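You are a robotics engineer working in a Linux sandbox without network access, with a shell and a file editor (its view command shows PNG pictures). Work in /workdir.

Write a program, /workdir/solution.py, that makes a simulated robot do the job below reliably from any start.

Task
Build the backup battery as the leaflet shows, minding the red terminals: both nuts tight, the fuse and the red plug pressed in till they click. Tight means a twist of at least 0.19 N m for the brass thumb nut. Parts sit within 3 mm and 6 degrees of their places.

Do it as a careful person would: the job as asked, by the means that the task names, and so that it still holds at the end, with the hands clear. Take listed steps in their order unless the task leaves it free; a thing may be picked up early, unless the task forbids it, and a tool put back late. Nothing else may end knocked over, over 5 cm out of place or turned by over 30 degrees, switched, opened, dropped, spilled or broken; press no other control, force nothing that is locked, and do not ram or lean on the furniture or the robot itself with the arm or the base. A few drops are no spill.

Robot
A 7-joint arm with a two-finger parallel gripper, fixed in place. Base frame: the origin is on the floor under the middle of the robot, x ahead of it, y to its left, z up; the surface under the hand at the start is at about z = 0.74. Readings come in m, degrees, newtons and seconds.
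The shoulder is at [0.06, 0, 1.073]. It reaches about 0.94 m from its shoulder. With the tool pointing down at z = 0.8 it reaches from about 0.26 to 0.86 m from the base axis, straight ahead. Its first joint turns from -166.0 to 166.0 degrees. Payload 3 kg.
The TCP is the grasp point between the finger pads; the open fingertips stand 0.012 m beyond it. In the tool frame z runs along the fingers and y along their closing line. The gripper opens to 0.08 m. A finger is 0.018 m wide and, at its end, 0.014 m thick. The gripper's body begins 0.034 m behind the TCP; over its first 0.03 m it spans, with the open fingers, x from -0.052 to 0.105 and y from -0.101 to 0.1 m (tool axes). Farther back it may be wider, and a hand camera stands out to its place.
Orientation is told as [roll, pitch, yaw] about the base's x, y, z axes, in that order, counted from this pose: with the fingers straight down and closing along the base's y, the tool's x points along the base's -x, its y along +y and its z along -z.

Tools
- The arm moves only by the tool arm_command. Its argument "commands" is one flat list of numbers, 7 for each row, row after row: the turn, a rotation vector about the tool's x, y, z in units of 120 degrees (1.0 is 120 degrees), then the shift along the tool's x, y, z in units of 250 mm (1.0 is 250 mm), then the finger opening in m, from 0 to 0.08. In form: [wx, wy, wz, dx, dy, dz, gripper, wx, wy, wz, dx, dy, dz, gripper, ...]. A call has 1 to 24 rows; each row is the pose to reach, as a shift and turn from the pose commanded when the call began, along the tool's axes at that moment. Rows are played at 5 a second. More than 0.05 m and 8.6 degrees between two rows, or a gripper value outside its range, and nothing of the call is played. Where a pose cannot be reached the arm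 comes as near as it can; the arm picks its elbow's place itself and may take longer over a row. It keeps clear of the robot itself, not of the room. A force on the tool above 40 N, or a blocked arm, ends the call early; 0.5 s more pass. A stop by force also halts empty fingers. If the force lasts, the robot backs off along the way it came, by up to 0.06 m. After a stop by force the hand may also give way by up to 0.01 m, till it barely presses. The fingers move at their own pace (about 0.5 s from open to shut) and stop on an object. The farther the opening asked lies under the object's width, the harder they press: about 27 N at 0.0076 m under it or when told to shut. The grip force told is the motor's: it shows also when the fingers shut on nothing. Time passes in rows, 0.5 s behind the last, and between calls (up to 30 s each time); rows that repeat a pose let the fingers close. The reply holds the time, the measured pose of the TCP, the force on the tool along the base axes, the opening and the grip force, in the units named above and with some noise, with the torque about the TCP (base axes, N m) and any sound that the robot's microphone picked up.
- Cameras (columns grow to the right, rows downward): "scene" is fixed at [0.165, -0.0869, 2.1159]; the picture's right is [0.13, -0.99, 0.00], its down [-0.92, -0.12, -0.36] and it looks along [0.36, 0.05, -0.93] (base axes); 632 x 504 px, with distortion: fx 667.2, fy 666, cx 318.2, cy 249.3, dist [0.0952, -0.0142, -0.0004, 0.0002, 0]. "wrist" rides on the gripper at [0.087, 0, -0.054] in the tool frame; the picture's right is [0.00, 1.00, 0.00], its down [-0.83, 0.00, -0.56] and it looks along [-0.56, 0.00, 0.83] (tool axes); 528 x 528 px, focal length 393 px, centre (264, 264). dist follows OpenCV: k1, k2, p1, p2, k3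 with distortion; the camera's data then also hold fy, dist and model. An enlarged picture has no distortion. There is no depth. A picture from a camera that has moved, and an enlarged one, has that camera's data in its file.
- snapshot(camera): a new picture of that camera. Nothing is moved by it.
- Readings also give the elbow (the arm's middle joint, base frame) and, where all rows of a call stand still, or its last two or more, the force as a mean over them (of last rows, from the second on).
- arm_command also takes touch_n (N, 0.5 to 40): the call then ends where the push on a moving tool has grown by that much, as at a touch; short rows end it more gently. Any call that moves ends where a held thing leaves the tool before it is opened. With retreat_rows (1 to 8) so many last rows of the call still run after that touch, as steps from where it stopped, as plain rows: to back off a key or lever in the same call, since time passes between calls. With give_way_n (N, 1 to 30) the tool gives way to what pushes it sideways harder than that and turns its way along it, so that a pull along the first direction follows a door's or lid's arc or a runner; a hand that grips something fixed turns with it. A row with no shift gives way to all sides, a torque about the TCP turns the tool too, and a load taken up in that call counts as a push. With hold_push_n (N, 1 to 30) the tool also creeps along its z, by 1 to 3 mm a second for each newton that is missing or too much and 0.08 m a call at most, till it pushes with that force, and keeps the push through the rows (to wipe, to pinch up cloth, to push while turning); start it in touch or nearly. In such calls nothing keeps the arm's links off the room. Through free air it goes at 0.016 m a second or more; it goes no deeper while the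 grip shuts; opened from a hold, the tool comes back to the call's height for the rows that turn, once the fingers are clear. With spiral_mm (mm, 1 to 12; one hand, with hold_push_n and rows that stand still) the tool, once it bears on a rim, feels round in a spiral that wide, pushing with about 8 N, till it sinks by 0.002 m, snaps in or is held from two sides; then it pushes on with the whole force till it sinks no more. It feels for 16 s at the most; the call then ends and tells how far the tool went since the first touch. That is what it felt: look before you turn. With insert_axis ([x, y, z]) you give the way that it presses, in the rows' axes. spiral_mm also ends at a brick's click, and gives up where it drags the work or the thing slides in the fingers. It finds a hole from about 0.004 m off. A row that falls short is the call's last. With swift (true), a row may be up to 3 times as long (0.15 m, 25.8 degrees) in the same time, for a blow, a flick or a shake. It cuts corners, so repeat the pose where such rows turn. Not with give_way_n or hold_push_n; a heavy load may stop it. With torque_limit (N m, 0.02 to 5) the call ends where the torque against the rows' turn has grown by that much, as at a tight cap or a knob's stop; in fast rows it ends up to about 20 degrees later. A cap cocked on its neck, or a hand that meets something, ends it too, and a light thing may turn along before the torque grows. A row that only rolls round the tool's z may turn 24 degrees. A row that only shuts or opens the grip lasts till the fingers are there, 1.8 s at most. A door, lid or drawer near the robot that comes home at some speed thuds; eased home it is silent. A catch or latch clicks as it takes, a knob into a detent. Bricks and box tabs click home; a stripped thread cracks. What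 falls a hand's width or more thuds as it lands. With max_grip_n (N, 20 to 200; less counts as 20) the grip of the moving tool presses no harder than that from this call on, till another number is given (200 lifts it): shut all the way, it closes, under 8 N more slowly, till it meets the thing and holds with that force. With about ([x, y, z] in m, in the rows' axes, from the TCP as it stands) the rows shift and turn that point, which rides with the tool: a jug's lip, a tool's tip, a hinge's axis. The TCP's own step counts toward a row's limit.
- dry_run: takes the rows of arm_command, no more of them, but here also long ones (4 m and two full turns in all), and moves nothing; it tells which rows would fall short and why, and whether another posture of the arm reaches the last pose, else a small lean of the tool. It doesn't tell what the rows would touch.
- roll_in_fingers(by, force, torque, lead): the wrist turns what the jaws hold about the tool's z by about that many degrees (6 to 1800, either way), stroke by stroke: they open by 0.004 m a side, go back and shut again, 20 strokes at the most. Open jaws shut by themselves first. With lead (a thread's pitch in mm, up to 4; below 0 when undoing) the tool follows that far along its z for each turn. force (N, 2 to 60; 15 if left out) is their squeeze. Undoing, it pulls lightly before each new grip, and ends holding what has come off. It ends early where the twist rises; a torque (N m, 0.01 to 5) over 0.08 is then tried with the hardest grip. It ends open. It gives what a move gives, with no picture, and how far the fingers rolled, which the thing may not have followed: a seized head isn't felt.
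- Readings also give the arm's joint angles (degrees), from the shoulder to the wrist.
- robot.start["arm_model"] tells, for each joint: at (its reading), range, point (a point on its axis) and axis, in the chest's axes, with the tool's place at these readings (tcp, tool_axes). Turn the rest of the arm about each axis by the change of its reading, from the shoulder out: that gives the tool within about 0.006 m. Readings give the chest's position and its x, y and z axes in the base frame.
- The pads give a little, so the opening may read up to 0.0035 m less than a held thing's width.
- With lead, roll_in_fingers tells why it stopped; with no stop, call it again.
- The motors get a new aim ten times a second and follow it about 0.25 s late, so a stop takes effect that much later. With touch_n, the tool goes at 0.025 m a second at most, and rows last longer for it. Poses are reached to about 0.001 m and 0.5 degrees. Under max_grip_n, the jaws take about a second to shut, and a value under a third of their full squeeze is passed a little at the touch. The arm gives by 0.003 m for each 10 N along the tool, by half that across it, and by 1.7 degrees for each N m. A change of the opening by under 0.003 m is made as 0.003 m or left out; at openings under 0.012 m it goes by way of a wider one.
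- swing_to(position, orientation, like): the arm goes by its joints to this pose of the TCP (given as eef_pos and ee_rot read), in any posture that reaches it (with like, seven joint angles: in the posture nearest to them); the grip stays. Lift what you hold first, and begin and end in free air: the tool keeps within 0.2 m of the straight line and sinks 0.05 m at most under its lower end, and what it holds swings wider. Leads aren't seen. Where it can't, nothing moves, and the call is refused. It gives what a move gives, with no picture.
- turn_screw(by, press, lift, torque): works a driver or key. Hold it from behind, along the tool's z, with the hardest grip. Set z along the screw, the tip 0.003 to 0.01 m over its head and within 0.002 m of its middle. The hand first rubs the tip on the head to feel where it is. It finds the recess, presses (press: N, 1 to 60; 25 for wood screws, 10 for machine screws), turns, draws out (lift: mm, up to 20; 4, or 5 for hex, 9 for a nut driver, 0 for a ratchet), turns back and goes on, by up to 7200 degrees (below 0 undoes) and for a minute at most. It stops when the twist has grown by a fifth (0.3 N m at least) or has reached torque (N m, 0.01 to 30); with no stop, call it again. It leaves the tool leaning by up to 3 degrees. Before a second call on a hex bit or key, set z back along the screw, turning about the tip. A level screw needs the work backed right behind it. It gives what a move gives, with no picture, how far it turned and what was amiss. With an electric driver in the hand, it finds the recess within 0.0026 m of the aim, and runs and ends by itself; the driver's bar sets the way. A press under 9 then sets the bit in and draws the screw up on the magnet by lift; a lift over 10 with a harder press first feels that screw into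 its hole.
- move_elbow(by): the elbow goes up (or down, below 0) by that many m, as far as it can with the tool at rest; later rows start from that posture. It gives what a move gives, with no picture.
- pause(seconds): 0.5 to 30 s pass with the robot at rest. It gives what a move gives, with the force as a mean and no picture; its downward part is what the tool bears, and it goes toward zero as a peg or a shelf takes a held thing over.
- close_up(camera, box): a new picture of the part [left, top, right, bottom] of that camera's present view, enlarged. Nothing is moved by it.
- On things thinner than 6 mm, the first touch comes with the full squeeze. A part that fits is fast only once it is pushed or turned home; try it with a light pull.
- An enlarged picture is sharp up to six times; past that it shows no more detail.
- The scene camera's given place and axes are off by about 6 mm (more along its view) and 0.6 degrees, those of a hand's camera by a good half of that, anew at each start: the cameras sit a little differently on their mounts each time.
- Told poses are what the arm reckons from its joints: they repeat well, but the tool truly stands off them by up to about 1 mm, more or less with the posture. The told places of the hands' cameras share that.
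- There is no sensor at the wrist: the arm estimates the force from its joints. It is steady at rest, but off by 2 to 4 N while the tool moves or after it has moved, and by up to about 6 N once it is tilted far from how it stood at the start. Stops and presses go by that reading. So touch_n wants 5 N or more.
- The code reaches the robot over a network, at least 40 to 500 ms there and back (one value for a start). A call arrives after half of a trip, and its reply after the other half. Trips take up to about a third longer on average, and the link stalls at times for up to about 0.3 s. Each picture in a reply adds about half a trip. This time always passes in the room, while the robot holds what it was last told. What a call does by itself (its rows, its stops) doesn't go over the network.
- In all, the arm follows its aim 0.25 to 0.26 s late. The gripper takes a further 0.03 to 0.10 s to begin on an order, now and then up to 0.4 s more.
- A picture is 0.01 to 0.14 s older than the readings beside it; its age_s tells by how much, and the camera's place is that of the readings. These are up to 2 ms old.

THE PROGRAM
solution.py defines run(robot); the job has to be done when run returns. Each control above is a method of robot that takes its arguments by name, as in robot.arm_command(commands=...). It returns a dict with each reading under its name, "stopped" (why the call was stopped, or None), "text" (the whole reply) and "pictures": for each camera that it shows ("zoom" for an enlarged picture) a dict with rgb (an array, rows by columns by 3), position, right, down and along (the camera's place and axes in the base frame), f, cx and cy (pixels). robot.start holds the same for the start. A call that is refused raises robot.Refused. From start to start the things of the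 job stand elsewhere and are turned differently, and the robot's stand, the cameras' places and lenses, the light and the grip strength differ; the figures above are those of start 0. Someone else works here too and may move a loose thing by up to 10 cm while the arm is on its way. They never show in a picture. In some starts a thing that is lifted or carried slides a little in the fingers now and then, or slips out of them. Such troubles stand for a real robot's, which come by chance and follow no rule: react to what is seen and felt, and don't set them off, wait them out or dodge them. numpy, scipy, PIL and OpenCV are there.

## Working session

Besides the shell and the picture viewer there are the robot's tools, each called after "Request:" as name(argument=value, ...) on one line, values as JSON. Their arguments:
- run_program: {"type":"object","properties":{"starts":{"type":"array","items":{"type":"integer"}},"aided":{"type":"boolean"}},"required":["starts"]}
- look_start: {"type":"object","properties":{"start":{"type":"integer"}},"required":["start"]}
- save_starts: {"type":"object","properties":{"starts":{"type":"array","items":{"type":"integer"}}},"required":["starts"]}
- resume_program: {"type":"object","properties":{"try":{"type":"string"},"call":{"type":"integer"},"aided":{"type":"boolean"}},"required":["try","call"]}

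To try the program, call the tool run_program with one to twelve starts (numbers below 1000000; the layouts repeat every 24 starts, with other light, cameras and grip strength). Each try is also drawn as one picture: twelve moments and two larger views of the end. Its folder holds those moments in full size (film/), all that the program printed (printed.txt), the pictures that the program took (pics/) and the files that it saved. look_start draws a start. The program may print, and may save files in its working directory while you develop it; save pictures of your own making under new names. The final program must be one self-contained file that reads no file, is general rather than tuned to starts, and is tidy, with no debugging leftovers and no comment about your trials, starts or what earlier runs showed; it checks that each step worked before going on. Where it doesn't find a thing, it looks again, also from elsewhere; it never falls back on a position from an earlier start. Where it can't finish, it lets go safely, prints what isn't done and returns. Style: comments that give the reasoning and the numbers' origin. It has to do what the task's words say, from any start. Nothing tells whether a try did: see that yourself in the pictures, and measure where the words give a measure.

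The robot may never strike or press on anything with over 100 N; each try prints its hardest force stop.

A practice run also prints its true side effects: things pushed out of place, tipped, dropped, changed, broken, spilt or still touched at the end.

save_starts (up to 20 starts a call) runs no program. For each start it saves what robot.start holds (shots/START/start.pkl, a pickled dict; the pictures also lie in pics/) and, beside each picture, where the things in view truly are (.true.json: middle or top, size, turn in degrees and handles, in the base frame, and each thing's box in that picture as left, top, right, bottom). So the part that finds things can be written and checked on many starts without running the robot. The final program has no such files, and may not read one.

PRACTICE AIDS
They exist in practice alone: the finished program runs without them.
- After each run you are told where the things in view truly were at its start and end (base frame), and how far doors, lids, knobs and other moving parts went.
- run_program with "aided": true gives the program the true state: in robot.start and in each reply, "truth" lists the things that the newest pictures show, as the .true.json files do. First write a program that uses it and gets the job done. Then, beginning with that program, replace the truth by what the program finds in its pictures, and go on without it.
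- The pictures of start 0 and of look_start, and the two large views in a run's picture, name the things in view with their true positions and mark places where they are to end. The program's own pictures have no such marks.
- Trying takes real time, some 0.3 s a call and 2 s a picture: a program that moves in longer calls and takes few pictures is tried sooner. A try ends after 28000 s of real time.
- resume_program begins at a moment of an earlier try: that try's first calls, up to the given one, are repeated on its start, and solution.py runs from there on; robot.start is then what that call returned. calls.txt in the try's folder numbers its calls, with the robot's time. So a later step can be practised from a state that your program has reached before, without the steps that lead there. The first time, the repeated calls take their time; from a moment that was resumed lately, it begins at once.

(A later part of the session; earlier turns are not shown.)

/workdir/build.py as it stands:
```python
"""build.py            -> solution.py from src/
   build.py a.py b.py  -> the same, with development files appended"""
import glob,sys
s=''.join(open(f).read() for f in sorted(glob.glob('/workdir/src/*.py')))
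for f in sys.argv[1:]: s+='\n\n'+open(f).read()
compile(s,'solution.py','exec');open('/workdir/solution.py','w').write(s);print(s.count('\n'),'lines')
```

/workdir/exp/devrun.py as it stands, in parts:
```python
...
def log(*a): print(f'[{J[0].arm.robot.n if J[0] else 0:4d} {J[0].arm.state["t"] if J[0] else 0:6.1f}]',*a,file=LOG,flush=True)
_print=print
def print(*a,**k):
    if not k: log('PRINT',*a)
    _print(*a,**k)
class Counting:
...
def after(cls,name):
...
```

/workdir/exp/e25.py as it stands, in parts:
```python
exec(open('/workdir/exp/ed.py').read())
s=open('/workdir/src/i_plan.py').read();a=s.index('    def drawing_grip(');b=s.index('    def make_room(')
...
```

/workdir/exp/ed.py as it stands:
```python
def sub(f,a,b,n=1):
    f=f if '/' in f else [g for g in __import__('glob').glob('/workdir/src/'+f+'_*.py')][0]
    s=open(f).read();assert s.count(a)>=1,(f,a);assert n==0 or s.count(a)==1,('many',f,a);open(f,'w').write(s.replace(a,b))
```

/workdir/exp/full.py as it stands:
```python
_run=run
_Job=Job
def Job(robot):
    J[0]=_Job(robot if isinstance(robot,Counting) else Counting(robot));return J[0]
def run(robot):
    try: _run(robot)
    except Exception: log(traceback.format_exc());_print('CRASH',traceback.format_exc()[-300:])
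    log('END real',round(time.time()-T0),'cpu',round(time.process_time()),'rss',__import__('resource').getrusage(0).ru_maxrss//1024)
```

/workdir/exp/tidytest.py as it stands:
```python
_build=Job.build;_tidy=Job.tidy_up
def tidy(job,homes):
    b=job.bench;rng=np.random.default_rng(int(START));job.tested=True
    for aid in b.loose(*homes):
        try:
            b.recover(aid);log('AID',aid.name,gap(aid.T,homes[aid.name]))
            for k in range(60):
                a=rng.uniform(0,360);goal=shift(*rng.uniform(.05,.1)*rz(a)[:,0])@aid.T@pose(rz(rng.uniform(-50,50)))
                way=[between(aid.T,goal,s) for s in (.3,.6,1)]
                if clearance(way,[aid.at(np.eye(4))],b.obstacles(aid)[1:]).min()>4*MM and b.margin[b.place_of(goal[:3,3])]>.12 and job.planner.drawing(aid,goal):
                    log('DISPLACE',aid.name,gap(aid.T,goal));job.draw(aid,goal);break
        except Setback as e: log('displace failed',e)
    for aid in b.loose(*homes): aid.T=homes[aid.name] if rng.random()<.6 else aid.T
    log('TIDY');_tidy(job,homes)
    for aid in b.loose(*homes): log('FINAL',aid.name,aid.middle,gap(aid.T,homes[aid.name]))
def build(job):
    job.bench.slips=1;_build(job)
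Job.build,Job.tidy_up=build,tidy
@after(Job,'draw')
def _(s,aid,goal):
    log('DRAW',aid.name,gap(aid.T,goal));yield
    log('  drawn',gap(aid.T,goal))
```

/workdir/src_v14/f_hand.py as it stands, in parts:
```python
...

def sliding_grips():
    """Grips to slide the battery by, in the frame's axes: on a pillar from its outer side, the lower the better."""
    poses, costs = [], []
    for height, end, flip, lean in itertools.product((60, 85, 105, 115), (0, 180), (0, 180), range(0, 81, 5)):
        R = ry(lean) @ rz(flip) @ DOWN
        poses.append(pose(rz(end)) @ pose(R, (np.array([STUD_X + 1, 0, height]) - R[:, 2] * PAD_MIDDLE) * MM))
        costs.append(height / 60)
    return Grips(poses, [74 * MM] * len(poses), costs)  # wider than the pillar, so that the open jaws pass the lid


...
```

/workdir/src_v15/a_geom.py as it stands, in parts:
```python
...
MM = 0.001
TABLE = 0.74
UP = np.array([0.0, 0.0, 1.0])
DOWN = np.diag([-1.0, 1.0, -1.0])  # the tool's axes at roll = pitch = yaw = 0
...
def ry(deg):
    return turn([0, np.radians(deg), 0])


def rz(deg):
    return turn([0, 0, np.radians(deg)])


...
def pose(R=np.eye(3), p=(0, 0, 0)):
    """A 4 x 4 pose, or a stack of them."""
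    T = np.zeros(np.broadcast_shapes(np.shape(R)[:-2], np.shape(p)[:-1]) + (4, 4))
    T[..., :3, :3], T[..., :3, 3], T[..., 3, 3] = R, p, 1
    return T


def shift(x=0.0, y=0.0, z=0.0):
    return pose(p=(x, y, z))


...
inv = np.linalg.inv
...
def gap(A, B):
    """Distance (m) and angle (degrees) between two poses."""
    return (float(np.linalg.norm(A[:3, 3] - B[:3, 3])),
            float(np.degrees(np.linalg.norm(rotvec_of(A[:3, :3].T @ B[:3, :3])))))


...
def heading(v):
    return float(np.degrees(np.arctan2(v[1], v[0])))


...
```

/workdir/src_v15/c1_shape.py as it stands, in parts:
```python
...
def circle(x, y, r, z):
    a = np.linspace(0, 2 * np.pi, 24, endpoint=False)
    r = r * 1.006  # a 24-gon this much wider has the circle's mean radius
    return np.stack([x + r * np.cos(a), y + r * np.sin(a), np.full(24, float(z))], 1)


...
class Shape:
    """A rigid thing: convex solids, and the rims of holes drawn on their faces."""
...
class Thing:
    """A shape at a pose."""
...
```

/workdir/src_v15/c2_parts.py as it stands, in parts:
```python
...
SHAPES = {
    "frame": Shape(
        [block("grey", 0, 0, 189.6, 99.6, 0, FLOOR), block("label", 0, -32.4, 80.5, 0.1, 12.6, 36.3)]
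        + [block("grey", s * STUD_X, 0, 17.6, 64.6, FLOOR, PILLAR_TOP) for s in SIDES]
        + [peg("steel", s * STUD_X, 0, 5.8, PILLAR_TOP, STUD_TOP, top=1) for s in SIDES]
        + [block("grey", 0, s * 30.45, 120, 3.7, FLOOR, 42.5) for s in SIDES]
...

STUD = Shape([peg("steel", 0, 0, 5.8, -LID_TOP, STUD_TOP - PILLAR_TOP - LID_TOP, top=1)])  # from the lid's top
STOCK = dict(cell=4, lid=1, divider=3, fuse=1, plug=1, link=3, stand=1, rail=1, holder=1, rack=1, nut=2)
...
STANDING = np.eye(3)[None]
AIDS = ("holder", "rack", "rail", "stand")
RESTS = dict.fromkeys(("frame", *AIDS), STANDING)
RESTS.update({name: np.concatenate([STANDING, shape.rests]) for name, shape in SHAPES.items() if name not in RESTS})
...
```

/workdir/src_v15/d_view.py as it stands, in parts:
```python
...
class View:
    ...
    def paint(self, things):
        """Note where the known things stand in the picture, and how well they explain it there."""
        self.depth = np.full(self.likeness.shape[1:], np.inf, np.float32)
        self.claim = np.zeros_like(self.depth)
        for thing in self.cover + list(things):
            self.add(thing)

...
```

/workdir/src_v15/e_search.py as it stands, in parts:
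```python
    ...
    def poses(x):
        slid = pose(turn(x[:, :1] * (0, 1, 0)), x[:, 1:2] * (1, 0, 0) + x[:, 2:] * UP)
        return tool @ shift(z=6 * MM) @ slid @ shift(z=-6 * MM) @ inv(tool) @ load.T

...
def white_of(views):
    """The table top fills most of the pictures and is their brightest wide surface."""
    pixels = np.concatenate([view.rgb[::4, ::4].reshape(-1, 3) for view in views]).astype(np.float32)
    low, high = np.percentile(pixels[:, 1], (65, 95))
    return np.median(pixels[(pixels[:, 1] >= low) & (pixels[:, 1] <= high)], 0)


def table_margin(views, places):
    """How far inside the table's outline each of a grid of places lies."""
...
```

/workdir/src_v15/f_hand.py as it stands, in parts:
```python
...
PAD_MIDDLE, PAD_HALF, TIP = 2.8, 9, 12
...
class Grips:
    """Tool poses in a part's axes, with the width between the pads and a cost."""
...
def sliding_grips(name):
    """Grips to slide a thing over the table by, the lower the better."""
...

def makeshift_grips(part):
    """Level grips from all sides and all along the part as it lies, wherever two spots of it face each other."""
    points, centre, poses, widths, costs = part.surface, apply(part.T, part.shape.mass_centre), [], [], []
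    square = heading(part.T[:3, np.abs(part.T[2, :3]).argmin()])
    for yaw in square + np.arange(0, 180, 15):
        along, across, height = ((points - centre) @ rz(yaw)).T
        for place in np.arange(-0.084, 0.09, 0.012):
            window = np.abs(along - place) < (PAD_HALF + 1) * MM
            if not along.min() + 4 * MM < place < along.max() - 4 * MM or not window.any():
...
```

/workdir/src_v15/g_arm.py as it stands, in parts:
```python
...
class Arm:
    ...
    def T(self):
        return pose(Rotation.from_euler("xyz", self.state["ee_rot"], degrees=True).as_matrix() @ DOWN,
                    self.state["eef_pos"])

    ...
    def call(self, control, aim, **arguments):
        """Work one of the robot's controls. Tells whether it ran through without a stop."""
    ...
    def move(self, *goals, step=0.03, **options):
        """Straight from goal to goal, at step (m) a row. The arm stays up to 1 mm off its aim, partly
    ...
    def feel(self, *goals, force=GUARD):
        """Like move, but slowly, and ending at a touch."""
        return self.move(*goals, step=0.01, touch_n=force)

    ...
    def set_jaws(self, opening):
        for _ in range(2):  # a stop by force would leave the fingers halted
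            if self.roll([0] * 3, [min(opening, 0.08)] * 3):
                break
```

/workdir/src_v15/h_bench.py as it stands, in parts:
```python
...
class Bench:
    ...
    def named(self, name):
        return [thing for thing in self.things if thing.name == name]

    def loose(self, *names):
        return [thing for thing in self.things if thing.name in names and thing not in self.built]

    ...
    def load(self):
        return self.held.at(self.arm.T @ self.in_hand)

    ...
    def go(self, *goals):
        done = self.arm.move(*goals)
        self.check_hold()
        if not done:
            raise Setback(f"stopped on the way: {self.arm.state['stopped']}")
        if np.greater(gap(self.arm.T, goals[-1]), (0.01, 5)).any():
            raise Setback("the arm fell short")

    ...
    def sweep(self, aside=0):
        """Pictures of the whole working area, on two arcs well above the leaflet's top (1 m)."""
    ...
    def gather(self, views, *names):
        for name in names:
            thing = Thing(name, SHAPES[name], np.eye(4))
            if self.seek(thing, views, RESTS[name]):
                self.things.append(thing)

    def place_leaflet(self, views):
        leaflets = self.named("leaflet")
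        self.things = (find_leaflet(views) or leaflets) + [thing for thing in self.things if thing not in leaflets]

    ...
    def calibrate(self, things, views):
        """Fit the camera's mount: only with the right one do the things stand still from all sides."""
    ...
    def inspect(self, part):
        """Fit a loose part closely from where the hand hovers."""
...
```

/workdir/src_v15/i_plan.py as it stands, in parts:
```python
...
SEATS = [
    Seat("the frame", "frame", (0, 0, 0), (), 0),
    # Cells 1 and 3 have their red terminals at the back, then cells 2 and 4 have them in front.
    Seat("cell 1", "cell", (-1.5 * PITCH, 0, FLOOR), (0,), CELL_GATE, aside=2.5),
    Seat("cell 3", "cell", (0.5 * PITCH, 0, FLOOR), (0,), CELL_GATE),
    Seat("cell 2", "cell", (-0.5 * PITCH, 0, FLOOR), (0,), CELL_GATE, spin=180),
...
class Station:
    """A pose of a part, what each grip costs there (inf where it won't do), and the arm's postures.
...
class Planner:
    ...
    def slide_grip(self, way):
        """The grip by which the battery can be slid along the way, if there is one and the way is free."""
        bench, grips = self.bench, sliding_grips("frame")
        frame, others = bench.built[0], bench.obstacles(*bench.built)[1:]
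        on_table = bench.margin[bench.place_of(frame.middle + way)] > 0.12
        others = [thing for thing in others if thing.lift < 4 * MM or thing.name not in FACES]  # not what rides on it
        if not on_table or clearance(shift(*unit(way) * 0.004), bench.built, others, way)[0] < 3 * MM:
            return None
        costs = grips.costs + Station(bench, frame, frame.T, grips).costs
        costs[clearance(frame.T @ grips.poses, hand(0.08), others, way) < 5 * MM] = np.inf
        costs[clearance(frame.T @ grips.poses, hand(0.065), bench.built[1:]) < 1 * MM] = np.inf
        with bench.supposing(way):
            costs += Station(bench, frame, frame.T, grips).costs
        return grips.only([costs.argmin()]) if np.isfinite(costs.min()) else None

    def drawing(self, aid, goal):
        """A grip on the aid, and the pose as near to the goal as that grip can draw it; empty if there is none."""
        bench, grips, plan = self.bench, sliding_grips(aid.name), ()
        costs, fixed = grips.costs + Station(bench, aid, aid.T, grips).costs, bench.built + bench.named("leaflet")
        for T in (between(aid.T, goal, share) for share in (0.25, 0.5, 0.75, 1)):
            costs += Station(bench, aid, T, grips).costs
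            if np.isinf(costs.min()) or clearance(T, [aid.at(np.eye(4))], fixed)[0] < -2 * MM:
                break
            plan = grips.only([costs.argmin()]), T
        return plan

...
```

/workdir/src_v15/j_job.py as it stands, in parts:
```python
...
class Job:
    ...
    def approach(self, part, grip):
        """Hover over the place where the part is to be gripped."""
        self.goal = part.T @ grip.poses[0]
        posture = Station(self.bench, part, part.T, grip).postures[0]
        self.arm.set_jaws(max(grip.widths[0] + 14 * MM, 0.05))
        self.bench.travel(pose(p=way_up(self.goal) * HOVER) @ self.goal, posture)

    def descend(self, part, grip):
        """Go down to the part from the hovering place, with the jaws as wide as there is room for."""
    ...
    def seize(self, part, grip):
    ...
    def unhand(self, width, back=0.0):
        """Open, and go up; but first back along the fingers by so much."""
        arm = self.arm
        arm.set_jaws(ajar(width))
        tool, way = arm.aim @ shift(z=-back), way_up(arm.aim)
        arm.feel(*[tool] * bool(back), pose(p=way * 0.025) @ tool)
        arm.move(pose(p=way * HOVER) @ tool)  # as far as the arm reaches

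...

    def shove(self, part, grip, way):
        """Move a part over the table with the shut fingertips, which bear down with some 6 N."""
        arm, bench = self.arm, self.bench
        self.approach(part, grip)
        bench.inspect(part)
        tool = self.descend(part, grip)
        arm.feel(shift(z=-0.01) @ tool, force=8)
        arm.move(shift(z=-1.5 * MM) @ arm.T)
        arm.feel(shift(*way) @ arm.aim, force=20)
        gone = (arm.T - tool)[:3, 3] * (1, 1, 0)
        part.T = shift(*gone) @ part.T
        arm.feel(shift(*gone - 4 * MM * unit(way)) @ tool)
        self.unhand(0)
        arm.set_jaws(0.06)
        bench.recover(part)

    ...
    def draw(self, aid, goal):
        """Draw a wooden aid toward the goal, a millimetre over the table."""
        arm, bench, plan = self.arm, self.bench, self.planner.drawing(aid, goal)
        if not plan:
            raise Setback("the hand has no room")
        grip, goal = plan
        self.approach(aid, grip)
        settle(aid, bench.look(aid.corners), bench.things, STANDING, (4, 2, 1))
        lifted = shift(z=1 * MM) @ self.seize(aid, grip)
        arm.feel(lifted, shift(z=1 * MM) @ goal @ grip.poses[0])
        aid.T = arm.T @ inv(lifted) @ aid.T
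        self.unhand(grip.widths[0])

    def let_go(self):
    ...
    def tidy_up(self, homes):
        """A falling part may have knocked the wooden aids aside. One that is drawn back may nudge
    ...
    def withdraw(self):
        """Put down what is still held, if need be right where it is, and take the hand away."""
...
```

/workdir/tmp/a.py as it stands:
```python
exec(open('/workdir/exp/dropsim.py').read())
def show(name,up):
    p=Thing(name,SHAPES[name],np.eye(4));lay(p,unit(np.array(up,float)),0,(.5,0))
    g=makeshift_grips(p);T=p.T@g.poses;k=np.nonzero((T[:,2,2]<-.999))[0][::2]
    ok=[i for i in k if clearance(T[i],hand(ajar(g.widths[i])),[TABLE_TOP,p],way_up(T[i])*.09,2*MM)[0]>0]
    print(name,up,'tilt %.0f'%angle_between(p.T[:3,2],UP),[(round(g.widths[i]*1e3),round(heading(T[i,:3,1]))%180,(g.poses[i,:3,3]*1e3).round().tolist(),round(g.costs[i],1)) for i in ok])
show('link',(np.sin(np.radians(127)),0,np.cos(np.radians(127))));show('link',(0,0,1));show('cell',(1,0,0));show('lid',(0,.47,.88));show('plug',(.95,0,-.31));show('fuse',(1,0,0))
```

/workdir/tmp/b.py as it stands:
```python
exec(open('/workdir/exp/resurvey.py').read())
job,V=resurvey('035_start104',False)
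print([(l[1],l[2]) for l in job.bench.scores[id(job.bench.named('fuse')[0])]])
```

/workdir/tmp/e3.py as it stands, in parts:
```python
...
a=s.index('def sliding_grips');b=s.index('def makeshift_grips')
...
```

```bash
cd /workdir; cp src_v14/f_hand.py src/f_hand.py; cat > tmp/e26.py <<'EOF'
exec(open('/workdir/exp/ed.py').read())
sub('c2','''AIDS = ("holder", "rack", "rail", "stand")
''','')
sub('c2','''STUD = Shape(''','''AIDS = dict(holder=16, rack=30, rail=14, stand=6)  # with the height of their tops, 30 mm from the middle
STUD = Shape(''')
sub('f','''def makeshift_grips(part):''','''def leading_grips(name):
    """Poses from which the open fingertips come down 3 mm onto an aid, one toward each end. Unlike a grip,
    that needs no room at its sides."""
    R = np.array([rz(spin) @ ry(lean) @ DOWN for spin in (90, -90) for lean in range(-60, 61, 5)])
    places = (AIDS[name] + 3 + PAD_HALF * np.abs(R[:, 2, :1])) * UP - TIP * R[:, :, 2]
    return Grips(pose(R, places * MM), [45 * MM] * len(R), np.zeros(len(R)))


def makeshift_grips(part):''')
sub('i','sliding_grips("frame")','sliding_grips()')
sub('i','''        """A grip on the aid, and the pose as near to the goal as that grip can draw it; empty if there is none."""
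        bench, grips, plan = self.bench, sliding_grips(aid.name), ()
        costs, fixed = grips.costs + Station(bench, aid, aid.T, grips).costs, bench.built + bench.named("leaflet")
''','''        """A hold on the aid, and the pose as near to the goal as that hold can draw it; empty if there is none."""
        bench, grips, plan = self.bench, leading_grips(aid.name), ()
        costs, fixed = Station(bench, aid, aid.T, grips).costs, bench.built + bench.named("leaflet")
''')
sub('j','''    def shove(self, part, grip, way):
        """Move a part over the table with the shut fingertips, which bear down with some 6 N."""
        arm, bench = self.arm, self.bench
        self.approach(part, grip)
        bench.inspect(part)
        tool = self.descend(part, grip)
        arm.feel(shift(z=-0.01) @ tool, force=8)
        arm.move(shift(z=-1.5 * MM) @ arm.T)
''','''    def bear_down(self, part, grip):
        """Set the fingertips down, so that they press with some 6 N."""
        tool = self.descend(part, grip)
        self.arm.feel(shift(z=-0.01) @ tool, force=8)
        self.arm.move(shift(z=-1.5 * MM) @ self.arm.T)
        return tool

    def shove(self, part, grip, way):
        """Move a part over the table with the shut fingertips."""
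        arm, bench = self.arm, self.bench
        self.approach(part, grip)
        bench.inspect(part)
        tool = self.bear_down(part, grip)
''')
sub('j','''        """Draw a wooden aid toward the goal, a millimetre over the table."""''','''        """Draw a wooden aid toward the goal; it clings to the fingertips better than to the table."""''')
sub('j','''        lifted = shift(z=1 * MM) @ self.seize(aid, grip)
        arm.feel(lifted, shift(z=1 * MM) @ goal @ grip.poses[0])
        aid.T = arm.T @ inv(lifted) @ aid.T
        self.unhand(grip.widths[0])
''','''        self.bear_down(aid, grip)
        hold = inv(aid.T) @ arm.aim
        arm.feel(goal @ hold, force=20)
        aid.T = arm.aim @ inv(hold)
        bench.go(shift(z=4 * MM) @ arm.T)
        self.unhand(grip.widths[0])
''')
EOF
python3 tmp/e26.py; sed -n 55,66p src/c2_parts.py
python3 - <<'EOF'
import json
for f in ('scene','wrist'):
    d=json.load(open(f'/workdir/shots/206/pics/000_{f}.true.json'))
    for t in (d if isinstance(d,list) else d.get('things',d)):
        if any(k in t['name'] for k in('block','rack','board','rest','frame')): print(t)
EOF
cat src/e_search.py | sed -n 120,202p
```

```text
AIDS = dict(holder=16, rack=30, rail=14, stand=6)  # with the height of their tops, 30 mm from the middle
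STUD = Shape([peg("steel", 0, 0, 5.8, -LID_TOP, STUD_TOP - PILLAR_TOP - LID_TOP, top=1)])  # from the lid's top
STOCK = dict(cell=4, lid=1, divider=3, fuse=1, plug=1, link=3, stand=1, rail=1, holder=1, rack=1, nut=2)
RACK_SLOTS = [shift(40 * MM * k, 0, 6 * MM) for k in (-1, 0, 1)]

# The ways that things may lie: the frame and the aids are never upset; a part lies on one of
# the large faces of its hull, or stands.
STANDING = np.eye(3)[None]
RESTS = dict.fromkeys(("frame", *AIDS), STANDING)
RESTS.update({name: np.concatenate([STANDING, shape.rests]) for name, shape in SHAPES.items() if name not in RESTS})
RESTS["nut"] = np.array([np.eye(3), rx(180), rx(90)])

{'name': 'battery frame', 'centre': [0.378, 0.441, 0.821], 'size': [0.19, 0.1, 0.163], 'yaw': -132.0, 'tilt': 0, 'foot_top_z': [0.74, 0.903], 'box': [305, 222, 387, 317]}
{'name': 'battery frame', 'centre': [0.378, 0.441, 0.821], 'size': [0.19, 0.1, 0.163], 'yaw': -132.0, 'tilt': 0, 'foot_top_z': [0.74, 0.903], 'box': [259, 180, 471, 410]}
    """Fit the thing's edges, freely and, if that may be so, as lying flat on the table or on what is
    under its middle. Returns the share of its edges that were found."""
    others = [other for other in others if other is not thing]
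    free = adjust([thing], views, others, spreads, ANYHOW)
    under = min((other.shape.cast(apply(inv(other.T), thing.middle), -other.T[2:3, :3])[0][0] for other in others),
                default=np.inf)
    floor = max(0, thing.middle[2] - under - TABLE) if thing.lift > 3 * MM else 0
    T, tilt = rested(thing, rests, floor)
    if tilt < 25 and -10 * MM < thing.lift - floor < 5 * MM:
        flat = thing.at(T)
        found = adjust([flat], views, others, spreads[-3:], ON_TABLE)
        if found > 0.93 * free:
            thing.T = flat.T
            return found
    thing.T = shift(z=max(0, -thing.lift - 1 * MM)) @ thing.T
    return free


def white_of(views):
    """The table top fills most of the pictures and is their brightest wide surface."""
    pixels = np.concatenate([view.rgb[::4, ::4].reshape(-1, 3) for view in views]).astype(np.float32)
    low, high = np.percentile(pixels[:, 1], (65, 95))
    return np.median(pixels[(pixels[:, 1] >= low) & (pixels[:, 1] <= high)], 0)


def table_margin(views, places):
    """How far inside the table's outline each of a grid of places lies."""
    votes = np.zeros(places.shape[:2])
    for view in views:
        square, seen = view.lookup(apply(inv(view.camera), places))
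        bare = view.likeness[[SURFACE_NUMBER["table"], SURFACE_NUMBER["shadow"]]].max(0).ravel()[square] > -0.1
        votes += seen * np.where(bare, 1, -1)
    regions = ndimage.label(ndimage.binary_opening(votes > 0, iterations=2))[0]
    top = regions == np.bincount(regions[regions > 0]).argmax()
    sides = ConvexHull(places[top][:, :2]).equations
    return -(places[..., :2] @ sides[:, :2].T + sides[:, 2]).max(-1)


def landmarks(views):
    """Points in space that two of the views both show."""
    sift, features, points = cv2.SIFT_create(1500), [], [np.zeros((0, 3))]
    for view in views:
        keys, looks = sift.detectAndCompute(cv2.cvtColor(view.rgb, cv2.COLOR_RGB2GRAY), None)
        if len(keys) > 2:
            features.append((view.eye, unit(view.rays([np.add(k.pt, 0.5) for k in keys])), looks))
    for (a, rays_a, looks_a), (b, rays_b, looks_b) in itertools.combinations(features, 2):
        pairs = [(m.queryIdx, m.trainIdx) for m, second in cv2.BFMatcher().knnMatch(looks_a, looks_b, k=2)
                 if m.distance < 0.8 * second.distance]
        i, j = np.array(pairs, int).reshape(-1, 2).T
        u, v = rays_a[i], rays_b[j]
        n = np.cross(u, v)
        s, t = ((np.cross(b - a, w) * n).sum(1, keepdims=True) / ((n * n).sum(1, keepdims=True) + 1e-12)
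                for w in (v, u))
        meet = (np.linalg.norm(a + s * u - b - t * v, axis=1) < 6 * MM) & (np.linalg.norm(n, axis=1) > 0.14)
        points.append((a + s * u)[meet & (np.minimum(s, t)[:, 0] > 0.1)])
    return np.concatenate(points)


def thickest(values, span):
    """Which of the values lie in the stretch of that span that holds the most of them."""
    ordered = np.sort(values)
    first = ordered[(np.searchsorted(ordered, ordered + span) - np.arange(len(ordered))).argmax()]
    return (values >= first) & (values < first + span)


def find_leaflet(views):
    """The leaflet, an A3 card that leans back by 30 degrees, from the print on it: a list of one or none."""
    points = landmarks(views)
    points = points[(points[:, 2] > TABLE + 0.015) & (points[:, 2] < TABLE + 0.27)]
    if len(points) < 20:
        return []
    attitudes = turn(np.radians(np.arange(0, 360, 0.5))[:, None] * UP) @ rx(-30)
    R = max(attitudes, key=lambda attitude: thickest(points @ attitude[:, 1], 8 * MM).sum())
    local = points[thickest(points @ R[:, 1], 8 * MM)] @ R
    local = local[thickest(local[:, 0], 400 * MM)]  # other things may stand in line with the card
    if len(local) < 20:
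        return []
    left, right = np.percentile(local[:, 0], (1, 99))
    middle = R @ ((left + right) / 2, np.median(local[:, 1]), 0)
    # The print spans 385 mm; what wasn't seen of it may lie on either side. The stand is behind the card.
    width = 425 + max(0, 385 - (right - left) / MM)
    return [Thing("leaflet", Shape([block("table", 0, 29, width, 60, 0, 305)]),
                  pose(R, middle + R[:, 2] * (TABLE - middle[2]) / R[2, 2]))]
```

```bash
cd /workdir; cat > exp/tidy206.py <<'EOF'
@after(Job,'draw')
def _(s,aid,goal):
    log('DRAW',aid.name,gap(aid.T,goal));yield
    log('  drawn',gap(aid.T,goal),s.arm.state['wrist_force'])
def setup(robot,S,frame):
    job=Job(Counting(robot,pickle.load(open(f'/workdir/shots/{S}/start.pkl','rb')),0));J[0]=job;b=job.bench
    job.arm.call('pause',job.arm.aim,seconds=.5);job.arm.aim=job.arm.T
    b.things=b.built=[Thing(s.name,SHAPES[s.name],frame@s.T) for s in SEATS];b.things=list(b.things)
    job.arm.set_jaws(.06)
    views=b.sweep();b.optics.white=white_of(views);b.place_leaflet(views);b.paint(views);b.margin=table_margin(views,b.places)
    views+=b.circle(b.built[0].middle,5,.3);b.calibrate(b.built,views);b.paint(views)
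    b.gather(views,'stand','rack','rail','holder')
    for t in b.loose(*AIDS): log('AID',t.name,t.middle,heading(t.T[:3,0]))
    return job
def run(robot):
    try:
        job=setup(robot,206,pose(rz(-132.6),(.374,.444,TABLE)));b=job.bench
        homes={a.name:a.T for a in b.loose(*AIDS)};homes['holder']=pose(rz(-42),(.625,.318,TABLE))
        job.tidy_up(homes)
        for aid in b.loose(*homes): log('FINAL',aid.name,aid.middle,gap(aid.T,homes[aid.name]))
        job.withdraw()
    except Exception: log(traceback.format_exc());_print('CRASH',traceback.format_exc()[-300:])
EOF
python3 build.py exp/devrun.py exp/hooks.py exp/tidy206.py
```

```text
2824 lines
```

Request:
resume_program(try="048_start206", call=1128)

```text
start 206: the program ran to its end; ended at 1946 s after 180 calls; force stops 0; side effects: none; picture: runs/051_start206/film.png
truly, at the start (base frame, m): battery frame middle [0.378, 0.441, 0.821], turned -132.0 degrees; blue battery cell middle [0.403, 0.747, 0.79], turned -41.0 degrees; blue battery cell middle [0.431, 0.609, 0.79], turned -18.0 degrees; blue battery cell middle [0.189, 0.695, 0.79], turned 104.0 degrees; blue battery cell middle [0.203, 0.496, 0.79], turned -57.0 degrees; green cell divider middle [0.256, 0.583, 0.796], turned -55.0 degrees; orange cell link middle [0.604, 0.35, 0.769], turned -47.0 degrees; green cell divider middle [0.28, 0.549, 0.796], turned -55.0 degrees; orange cell link middle [0.595, 0.581, 0.753], turned 176.0 degrees; green cell divider middle [0.302, 0.518, 0.796], turned -55.0 degrees; orange cell link middle [0.245, 0.465, 0.753], turned -144.0 degrees; black battery lid middle [0.771, 0.411, 0.769], turned 25.0 degrees; brass thumb nut middle [0.759, 0.206, 0.748], turned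 -64.0 degrees; brass thumb nut middle [0.523, 0.275, 0.748], turned -82.0 degrees; yellow fuse middle [0.646, 0.529, 0.744], turned -136.0 degrees; red isolator plug middle [0.551, 0.209, 0.749], turned -164.0 degrees
truly, at the end (base frame, m): battery frame middle [0.374, 0.443, 0.821], turned -132.0 degrees; blue battery cell middle [0.384, 0.454, 0.799], turned 48.0 degrees; blue battery cell middle [0.343, 0.409, 0.799], turned 47.0 degrees; blue battery cell middle [0.405, 0.477, 0.799], turned -132.0 degrees; blue battery cell middle [0.363, 0.432, 0.799], turned -132.0 degrees; green cell divider middle [0.393, 0.466, 0.813], turned 48.0 degrees; orange cell link middle [0.386, 0.431, 0.853], turned 48.0 degrees; green cell divider middle [0.373, 0.443, 0.813], turned -132.0 degrees; orange cell link middle [0.635, 0.667, 0.747], turned -59.0 degrees; green cell divider middle [0.352, 0.421, 0.813], turned -133.0 degrees; orange cell link middle [0.38, 0.478, 0.853], turned 48.0 degrees; black battery lid middle [0.741, 0.371, 0.77], turned 43.0 degrees; brass thumb nut middle [0.42, 0.494, 0.893], turned 6.0 degrees; brass thumb nut middle [0.522, 0.275, 0.748], turned -84.0 degrees; yellow fuse middle [0.568, 0.238, 0.744], turned 160.0 degrees; red isolator plug middle [0.551, 0.209, 0.749], turned -164.0 degrees
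```

```bash
cd /workdir; ls runs | tail -4; cat runs/051_start206/log.txt | cut -c1-220 | head -70; cat runs/051_start206/printed.txt | tail
```

```text
049_start71
049_start72
049_start86
051_start206
[  47 1735.5] AID stand [0.72 0.4  0.76] 138.2656296312703
[  47 1735.5] AID rack [0.28 0.55 0.75] -54.991198227828384
[  47 1735.5] AID rail [0.52 0.37 0.75] -135.1796672744222
[  47 1735.5] AID holder [0.6  0.31 0.75] -85.94873070940923
[  47 1735.5]   recover stand [0.72 0.4  0.76] shows None
[  98 1821.5]   found [0.72 0.4  0.76] [0.32 0.5 ] lift -0.0 tilt 0
[  98 1821.5]   recover rack [0.28 0.55 0.75] shows None
[ 107 1839.6]   found [0.28 0.55 0.75] [0.89 0.76] lift -1.0 tilt 0
[ 107 1839.6]   recover rail [0.52 0.37 0.75] shows None
[ 116 1851.9]   found [0.52 0.37 0.75] [0.92 0.72] lift -1.0 tilt 0
[ 116 1851.9]   recover holder [0.6  0.31 0.75] shows None
[ 125 1864.6]   found [0.6  0.31 0.75] [0.94 0.71] lift -1.0 tilt 0
[ 125 1864.6] DRAW holder (0.024935591132734365, 44.068737919975554)
[ 136 1876.8]    ! arm_command stopped in row 2: the force on the tool changed by as much as was asked; the commanded pose now lies on the ro F [0.2, -0.2, 0.5] g 0.0599 None []
[ 142 1886.2]   drawn (1.1102230246251565e-16, 2.9893158781525236e-14) [1.3, -0.6, -0.4]
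[ 142 1886.2]   recover stand [0.72 0.4  0.76] shows None
[ 152 1897.7]   found [0.72 0.4  0.75] [0.3  0.52] lift -1.0 tilt 0
[ 152 1897.7]   recover rack [0.28 0.55 0.75] shows None
[ 161 1914.2]   found [0.28 0.55 0.75] [0.87 0.71] lift -1.0 tilt 0
[ 161 1914.2]   recover rail [0.52 0.37 0.75] shows None
[ 170 1929.1]   found [0.52 0.37 0.75] [0.94 0.75] lift -1.0 tilt 0
[ 170 1929.1]   recover holder [0.63 0.32 0.75] shows None
[ 179 1943.8]   found [0.62 0.31 0.75] [0.94 0.73] lift -1.0 tilt 1
[ 179 1943.8] FINAL stand [0.72 0.4  0.75] (0.0011886248912668877, 0.29009674534058705)
[ 179 1943.8] FINAL rack [0.28 0.55 0.75] (0.0005432342097391785, 179.92963265444658)
[ 179 1943.8] FINAL rail [0.52 0.37 0.75] (0.000801523807233103, 0.34823315085971573)
[ 179 1943.8] FINAL holder [0.62 0.31 0.75] (0.0074866459840512685, 15.874499236671154)
```

View /workdir/runs/051_start206/film.png

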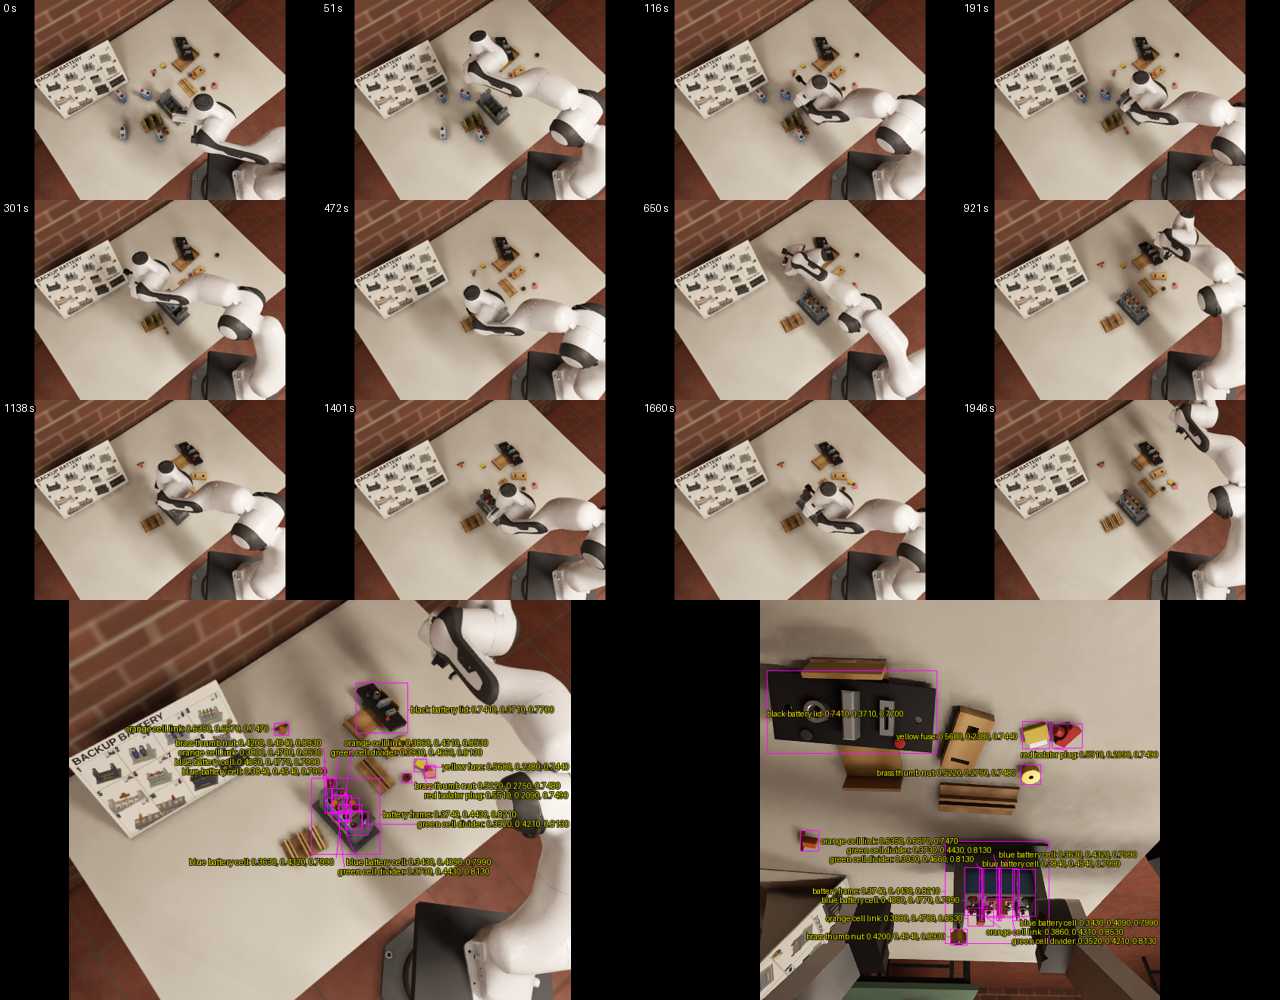

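```bash
cd /workdir
cat >> exp/tidytest.py <<'EOF'
@after(Job,'astray')
def _(s,aid,home):
    old=aid.T;yield
    log('  ASTRAY?',aid.name,'vs belief %.3f %.0f'%gap(old,aid.T),'vs home %.3f %.0f'%gap(home,aid.T))
EOF
python3 build.py exp/devrun.py exp/hooks.py exp/tidytest.py exp/full.py
```

```text
2838 lines
```

Request:
run_program(starts=[67,71,72,69,74,77], aided=true)

```text
start 67: the program ran to its end; ended at 1832 s after 1271 calls; force stops 0; side effects: none; picture: runs/052_start67/film.png
truly, at the start (base frame, m): battery frame middle [0.673, 0.005, 0.821], turned -96.0 degrees; blue battery cell middle [0.56, 0.115, 0.79], turned 76.0 degrees; blue battery cell middle [0.459, 0.294, 0.79], turned -83.0 degrees; blue battery cell middle [0.801, 0.075, 0.79], turned -152.0 degrees; blue battery cell middle [0.757, 0.347, 0.79], turned 99.0 degrees; green cell divider middle [0.707, 0.281, 0.796], turned -115.0 degrees; orange cell link middle [0.46, 0.041, 0.753], turned 179.0 degrees; green cell divider middle [0.689, 0.242, 0.796], turned -115.0 degrees; orange cell link middle [0.346, -0.237, 0.753], turned -83.0 degrees; green cell divider middle [0.673, 0.208, 0.796], turned -115.0 degrees; orange cell link middle [0.462, -0.276, 0.753], turned -137.0 degrees; black battery lid middle [0.749, -0.309, 0.781], turned 91.0 degrees; brass thumb nut middle [0.372, -0.227, 0.748], turned 69.0 degrees; brass thumb nut middle [0.498, -0.017, 0.748], turned -171.0 degrees; yellow fuse middle [0.641, -0.392, 0.744], turned -56.0 degrees; red isolator plug middle [0.781, -0.093, 0.749], turned 124.0 degrees
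truly, at the end (base frame, m): battery frame middle [0.669, 0.007, 0.821], turned -96.0 degrees; blue battery cell middle [0.665, -0.039, 0.799], turned 84.0 degrees; blue battery cell middle [0.668, -0.009, 0.799], turned -96.0 degrees; blue battery cell middle [0.671, 0.022, 0.799], turned 84.0 degrees; blue battery cell middle [0.674, 0.052, 0.799], turned -96.0 degrees; black battery lid middle [0.669, 0.006, 0.878], turned -96.0 degrees; brass thumb nut middle [0.662, -0.062, 0.893], turned -13.0 degrees; brass thumb nut middle [0.676, 0.075, 0.893], turned -101.0 degrees; yellow fuse middle [0.673, 0.041, 0.904], turned 84.0 degrees; red isolator plug middle [0.665, -0.03, 0.906], turned 85.0 degrees; link board middle [0.561, -0.159, 0.747], turned -102.0 degrees; fuse block middle [0.616, -0.269, 0.748], turned -90.0 degrees; lid rest middle [0.717, -0.236, 0.756], turned -98.0 degrees
the plug: the plug slipped out of the fingers
The battery is built.

start 71: the program ran to its end; ended at 1743 s after 1153 calls; force stops 0; side effects: none; picture: runs/052_start71/film.png
truly, at the start (base frame, m): battery frame middle [0.631, 0.017, 0.821], turned -96.0 degrees; blue battery cell middle [0.739, 0.014, 0.79], turned -129.0 degrees; blue battery cell middle [0.466, 0.152, 0.79], turned -1.0 degrees; blue battery cell middle [0.44, 0.072, 0.79], turned -83.0 degrees; blue battery cell middle [0.382, 0.312, 0.79], turned -124.0 degrees; green cell divider middle [0.609, 0.266, 0.796], turned -95.0 degrees; orange cell link middle [0.472, -0.142, 0.753], turned -12.0 degrees; green cell divider middle [0.606, 0.223, 0.796], turned -95.0 degrees; orange cell link middle [0.483, 0.012, 0.753], turned -37.0 degrees; green cell divider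 middle [0.603, 0.186, 0.796], turned -95.0 degrees; orange cell link middle [0.624, -0.38, 0.753], turned 128.0 degrees; black battery lid middle [0.794, -0.249, 0.777], turned -114.0 degrees; brass thumb nut middle [0.454, -0.166, 0.748], turned 83.0 degrees; brass thumb nut middle [0.444, -0.32, 0.748], turned -177.0 degrees; yellow fuse middle [0.764, -0.049, 0.744], turned 0.0 degrees; red isolator plug middle [0.507, -0.32, 0.749], turned -101.0 degrees
truly, at the end (base frame, m): battery frame middle [0.624, 0.017, 0.821], turned -97.0 degrees; blue battery cell middle [0.618, -0.029, 0.799], turned 83.0 degrees; blue battery cell middle [0.629, 0.062, 0.799], turned -96.0 degrees; blue battery cell middle [0.625, 0.032, 0.799], turned 83.0 degrees; blue battery cell middle [0.622, 0.001, 0.799], turned -97.0 degrees; orange cell link middle [0.601, -0.012, 0.853], turned -97.0 degrees; orange cell link middle [0.609, 0.048, 0.853], turned -97.0 degrees; black battery lid middle [0.624, 0.016, 0.878], turned -97.0 degrees; brass thumb nut middle [0.616, -0.051, 0.893], turned 118.0 degrees; brass thumb nut middle [0.632, 0.085, 0.893], turned -124.0 degrees; yellow fuse middle [0.629, 0.051, 0.903], turned -96.0 degrees; red isolator plug middle [0.62, -0.02, 0.906], turned -96.0 degrees; fuse block middle [0.616, -0.271, 0.748], turned -90.0 degrees; link board middle [0.61, -0.183, 0.747], turned -105.0 degrees; lid rest middle [0.716, -0.225, 0.756], turned -89.0 degrees
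The battery is built.

start 72: the program ran to its end; ended at 2166 s after 1627 calls; force stops 0; side effects: bb sheet3 on the floor; picture: runs/052_start72/film.png
truly, at the start (base frame, m): battery frame middle [0.643, -0.114, 0.821], turned -88.0 degrees; blue battery cell middle [0.621, 0.326, 0.79], turned -75.0 degrees; blue battery cell middle [0.581, 0.108, 0.79], turned 83.0 degrees; blue battery cell middle [0.762, 0.168, 0.79], turned -168.0 degrees; blue battery cell middle [0.578, 0.268, 0.79], turned 90.0 degrees; green cell divider middle [0.669, 0.164, 0.796], turned -85.0 degrees; orange cell link middle [0.48, -0.413, 0.753], turned -170.0 degrees; green cell divider middle [0.673, 0.121, 0.796], turned -85.0 degrees; orange cell link middle [0.74, -0.192, 0.753], turned -6.0 degrees; green cell divider middle [0.676, 0.084, 0.796], turned -85.0 degrees; orange cell link middle [0.756, -0.143, 0.753], turned -152.0 degrees; black battery lid middle [0.878, -0.243, 0.764], turned -4.0 degrees; brass thumb nut middle [0.59, 0.016, 0.748], turned -86.0 degrees; brass thumb nut middle [0.556, -0.122, 0.748], turned -64.0 degrees; yellow fuse middle [0.641, 0.019, 0.744], turned -65.0 degrees; red isolator plug middle [0.461, -0.355, 0.749], turned 105.0 degrees
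truly, at the end (base frame, m): battery frame middle [0.643, -0.114, 0.821], turned -88.0 degrees; blue battery cell middle [0.644, -0.129, 0.799], turned -87.0 degrees; blue battery cell middle [0.644, -0.16, 0.799], turned 92.0 degrees; blue battery cell middle [0.642, -0.099, 0.799], turned 92.0 degrees; blue battery cell middle [0.641, -0.069, 0.799], turned -88.0 degrees; green cell divider middle [0.642, -0.114, 0.813], turned 92.0 degrees; orange cell link middle [0.48, -0.413, 0.753], turned -170.0 degrees; green cell divider middle [0.641, -0.084, 0.813], turned -88.0 degrees; orange cell link middle [0.74, -0.192, 0.753], turned -6.0 degrees; orange cell link middle [0.756, -0.143, 0.753], turned -152.0 degrees; black battery lid middle [0.878, -0.243, 0.764], turned -4.0 degrees; brass thumb nut middle [0.59, 0.016, 0.748], turned -86.0 degrees; brass thumb nut middle [0.556, -0.122, 0.748], turned -64.0 degrees; yellow fuse middle [0.641, 0.019, 0.744], turned -65.0 degrees; red isolator plug middle [0.461, -0.355, 0.749], turned 105.0 degrees; lid rest middle [0.715, -0.325, 0.756], turned -90.0 degrees
cell 3: the cell slipped out of the fingers
the left divider: a divider is nowhere to be seen
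Given up: the right divider isn't in its place.
Not done: the right divider, the rear link, the left front link, the right front link, the lid, the left nut, the right nut, the fuse, the plug.

start 69: the program ran to its end; ended at 3101 s after 1969 calls; force stops 0; side effects: none; picture: runs/052_start69/film.png
truly, at the start (base frame, m): battery frame middle [0.6, 0.496, 0.821], turned -46.0 degrees; blue battery cell middle [0.475, 0.422, 0.79], turned 161.0 degrees; blue battery cell middle [0.394, 0.443, 0.79], turned 27.0 degrees; blue battery cell middle [0.363, 0.716, 0.79], turned -160.0 degrees; blue battery cell middle [0.307, 0.649, 0.79], turned 52.0 degrees; green cell divider middle [0.463, 0.685, 0.796], turned -62.0 degrees; orange cell link middle [0.852, 0.316, 0.763], turned -98.0 degrees; green cell divider middle [0.483, 0.647, 0.796], turned -62.0 degrees; orange cell link middle [0.771, 0.359, 0.759], turned -123.0 degrees; green cell divider middle [0.5, 0.614, 0.796], turned -62.0 degrees; orange cell link middle [0.63, 0.253, 0.753], turned -115.0 degrees; black battery lid middle [0.822, 0.488, 0.781], turned 152.0 degrees; brass thumb nut middle [0.609, 0.324, 0.748], turned -118.0 degrees; brass thumb nut middle [0.788, 0.16, 0.748], turned -89.0 degrees; yellow fuse middle [0.565, 0.362, 0.744], turned -175.0 degrees; red isolator plug middle [0.629, 0.177, 0.749], turned -140.0 degrees
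truly, at the end (base frame, m): battery frame middle [0.6, 0.496, 0.821], turned -46.0 degrees; blue battery cell middle [0.611, 0.486, 0.799], turned -46.0 degrees; blue battery cell middle [0.59, 0.508, 0.799], turned 133.0 degrees; blue battery cell middle [0.632, 0.464, 0.799], turned 134.0 degrees; blue battery cell middle [0.568, 0.53, 0.799], turned -47.0 degrees; black battery lid middle [0.601, 0.497, 0.878], turned -46.0 degrees; brass thumb nut middle [0.648, 0.447, 0.893], turned -117.0 degrees; brass thumb nut middle [0.552, 0.546, 0.893], turned -161.0 degrees; yellow fuse middle [0.576, 0.523, 0.903], turned -45.0 degrees; red isolator plug middle [0.626, 0.471, 0.906], turned -44.0 degrees; fuse block middle [0.836, 0.285, 0.748], turned -22.0 degrees; link board middle [0.734, 0.354, 0.747], turned -45.0 degrees; lid rest middle [0.861, 0.415, 0.756], turned -40.0 degrees
the left nut: the nut lies otherwise than it seemed
the fuse: a holder lies 0.049 m from where it was
the fuse: it won't go in
the fuse: it won't go in
the fuse: it won't go in
the fuse: it won't go in
the fuse: it won't go in
the fuse: it won't go in
the fuse: it won't go in
the fuse: it doesn't sit right
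the fuse: it won't go in
The battery is built.

start 74: the program ran to its end; ended at 2897 s after 1904 calls; force stops 0; side effects: bb nut2 on the floor; picture: runs/052_start74/film.png
truly, at the start (base frame, m): battery frame middle [0.645, -0.022, 0.821], turned -77.0 degrees; blue battery cell middle [0.42, 0.315, 0.79], turned 7.0 degrees; blue battery cell middle [0.571, 0.252, 0.79], turned 2.0 degrees; blue battery cell middle [0.76, 0.183, 0.79], turned -144.0 degrees; blue battery cell middle [0.758, 0.028, 0.79], turned -159.0 degrees; green cell divider middle [0.641, 0.229, 0.796], turned -80.0 degrees; orange cell link middle [0.512, 0.078, 0.753], turned -39.0 degrees; green cell divider middle [0.648, 0.187, 0.796], turned -80.0 degrees; orange cell link middle [0.438, -0.056, 0.753], turned -98.0 degrees; green cell divider middle [0.655, 0.15, 0.796], turned -80.0 degrees; orange cell link middle [0.458, -0.374, 0.753], turned -161.0 degrees; black battery lid middle [0.799, -0.205, 0.764], turned -96.0 degrees; brass thumb nut middle [0.473, -0.283, 0.748], turned -80.0 degrees; brass thumb nut middle [0.526, -0.024, 0.748], turned -142.0 degrees; yellow fuse middle [0.496, -0.414, 0.744], turned 173.0 degrees; red isolator plug middle [0.614, -0.425, 0.749], turned 93.0 degrees
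truly, at the end (base frame, m): battery frame middle [0.645, -0.021, 0.821], turned -78.0 degrees; blue battery cell middle [0.649, -0.036, 0.799], turned -78.0 degrees; blue battery cell middle [0.636, 0.024, 0.799], turned -78.0 degrees; blue battery cell middle [0.655, -0.065, 0.799], turned 102.0 degrees; blue battery cell middle [0.642, -0.006, 0.799], turned 102.0 degrees; green cell divider middle [0.639, 0.009, 0.813], turned 102.0 degrees; orange cell link middle [0.622, 0.006, 0.853], turned -78.0 degrees; green cell divider middle [0.645, -0.021, 0.813], turned -78.0 degrees; orange cell link middle [0.635, -0.054, 0.853], turned -78.0 degrees; green cell divider middle [0.652, -0.05, 0.813], turned -78.0 degrees; orange cell link middle [0.664, -0.016, 0.853], turned 102.0 degrees; black battery lid middle [0.646, -0.021, 0.878], turned -78.0 degrees; brass thumb nut middle [0.631, 0.047, 0.893], turned 167.0 degrees; brass thumb nut middle [1.091, -0.464, 0.008], turned -20.0 degrees; yellow fuse middle [0.496, -0.414, 0.744], turned 173.0 degrees; red isolator plug middle [0.614, -0.425, 0.749], turned 93.0 degrees
the middle divider: the divider slipped out of the fingers
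the rear link: the link slipped out of the fingers
the right nut: the nut seems to have been moved
the right nut: the nut isn't where it was
the right nut: a nut is nowhere to be seen
Given up: the right nut isn't in its place.
Not done: the right nut, the fuse, the plug.

start 77: the program ran to its end; ended at 2364 s after 1522 calls; force stops 0; side effects: none; picture: runs/052_start77/film.png
truly, at the start (base frame, m): battery frame middle [0.475, 0.504, 0.821], turned -43.0 degrees; blue battery cell middle [0.247, 0.384, 0.79], turned 19.0 degrees; blue battery cell middle [0.389, 0.734, 0.79], turned 46.0 degrees; blue battery cell middle [0.398, 0.421, 0.79], turned 133.0 degrees; blue battery cell middle [0.159, 0.586, 0.79], turned 86.0 degrees; green cell divider middle [0.232, 0.643, 0.796], turned -17.0 degrees; orange cell link middle [0.26, 0.482, 0.753], turned 87.0 degrees; green cell divider middle [0.272, 0.63, 0.796], turned -17.0 degrees; orange cell link middle [0.565, 0.155, 0.753], turned -180.0 degrees; green cell divider middle [0.308, 0.619, 0.796], turned -17.0 degrees; orange cell link middle [0.711, 0.204, 0.753], turned -55.0 degrees; black battery lid middle [0.569, 0.625, 0.764], turned 126.0 degrees; brass thumb nut middle [0.364, 0.353, 0.748], turned 139.0 degrees; brass thumb nut middle [0.655, 0.124, 0.748], turned -122.0 degrees; yellow fuse middle [0.519, 0.234, 0.744], turned -110.0 degrees; red isolator plug middle [0.426, 0.352, 0.749], turned -121.0 degrees
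truly, at the end (base frame, m): battery frame middle [0.483, 0.511, 0.821], turned -47.0 degrees; blue battery cell middle [0.452, 0.545, 0.799], turned -47.0 degrees; blue battery cell middle [0.473, 0.523, 0.799], turned 133.0 degrees; blue battery cell middle [0.494, 0.5, 0.799], turned -47.0 degrees; blue battery cell middle [0.515, 0.478, 0.799], turned 133.0 degrees; black battery lid middle [0.483, 0.512, 0.878], turned -47.0 degrees; brass thumb nut middle [0.436, 0.561, 0.893], turned -148.0 degrees; brass thumb nut middle [0.53, 0.461, 0.893], turned -108.0 degrees; yellow fuse middle [0.459, 0.538, 0.903], turned -47.0 degrees; red isolator plug middle [0.508, 0.486, 0.906], turned 133.0 degrees; link board middle [0.559, 0.331, 0.747], turned -44.0 degrees; fuse block middle [0.691, 0.298, 0.748], turned -31.0 degrees; lid rest middle [0.703, 0.381, 0.756], turned -42.0 degrees
cell 3: the cell slipped out of the fingers
cell 2: a divider lies 0.079 m from where it was
cell 2: a divider lies 0.024 m from where it was
cell 2: the arm fell short
cell 4: the cell can't be made out from there
cell 4: a rack lies 0.031 m from where it was
the left divider: a fuse lies 0.002 m from where it was
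the middle divider: the divider can't be made out from there
the middle divider: a nut lies 0.001 m from where it was
the right divider: the divider slipped out of the fingers
the right front link: the link seems to have been moved
the right front link: the link isn't where it was
the fuse: the fuse slipped out of the fingers
the fuse: it doesn't sit right
The battery is built.
```

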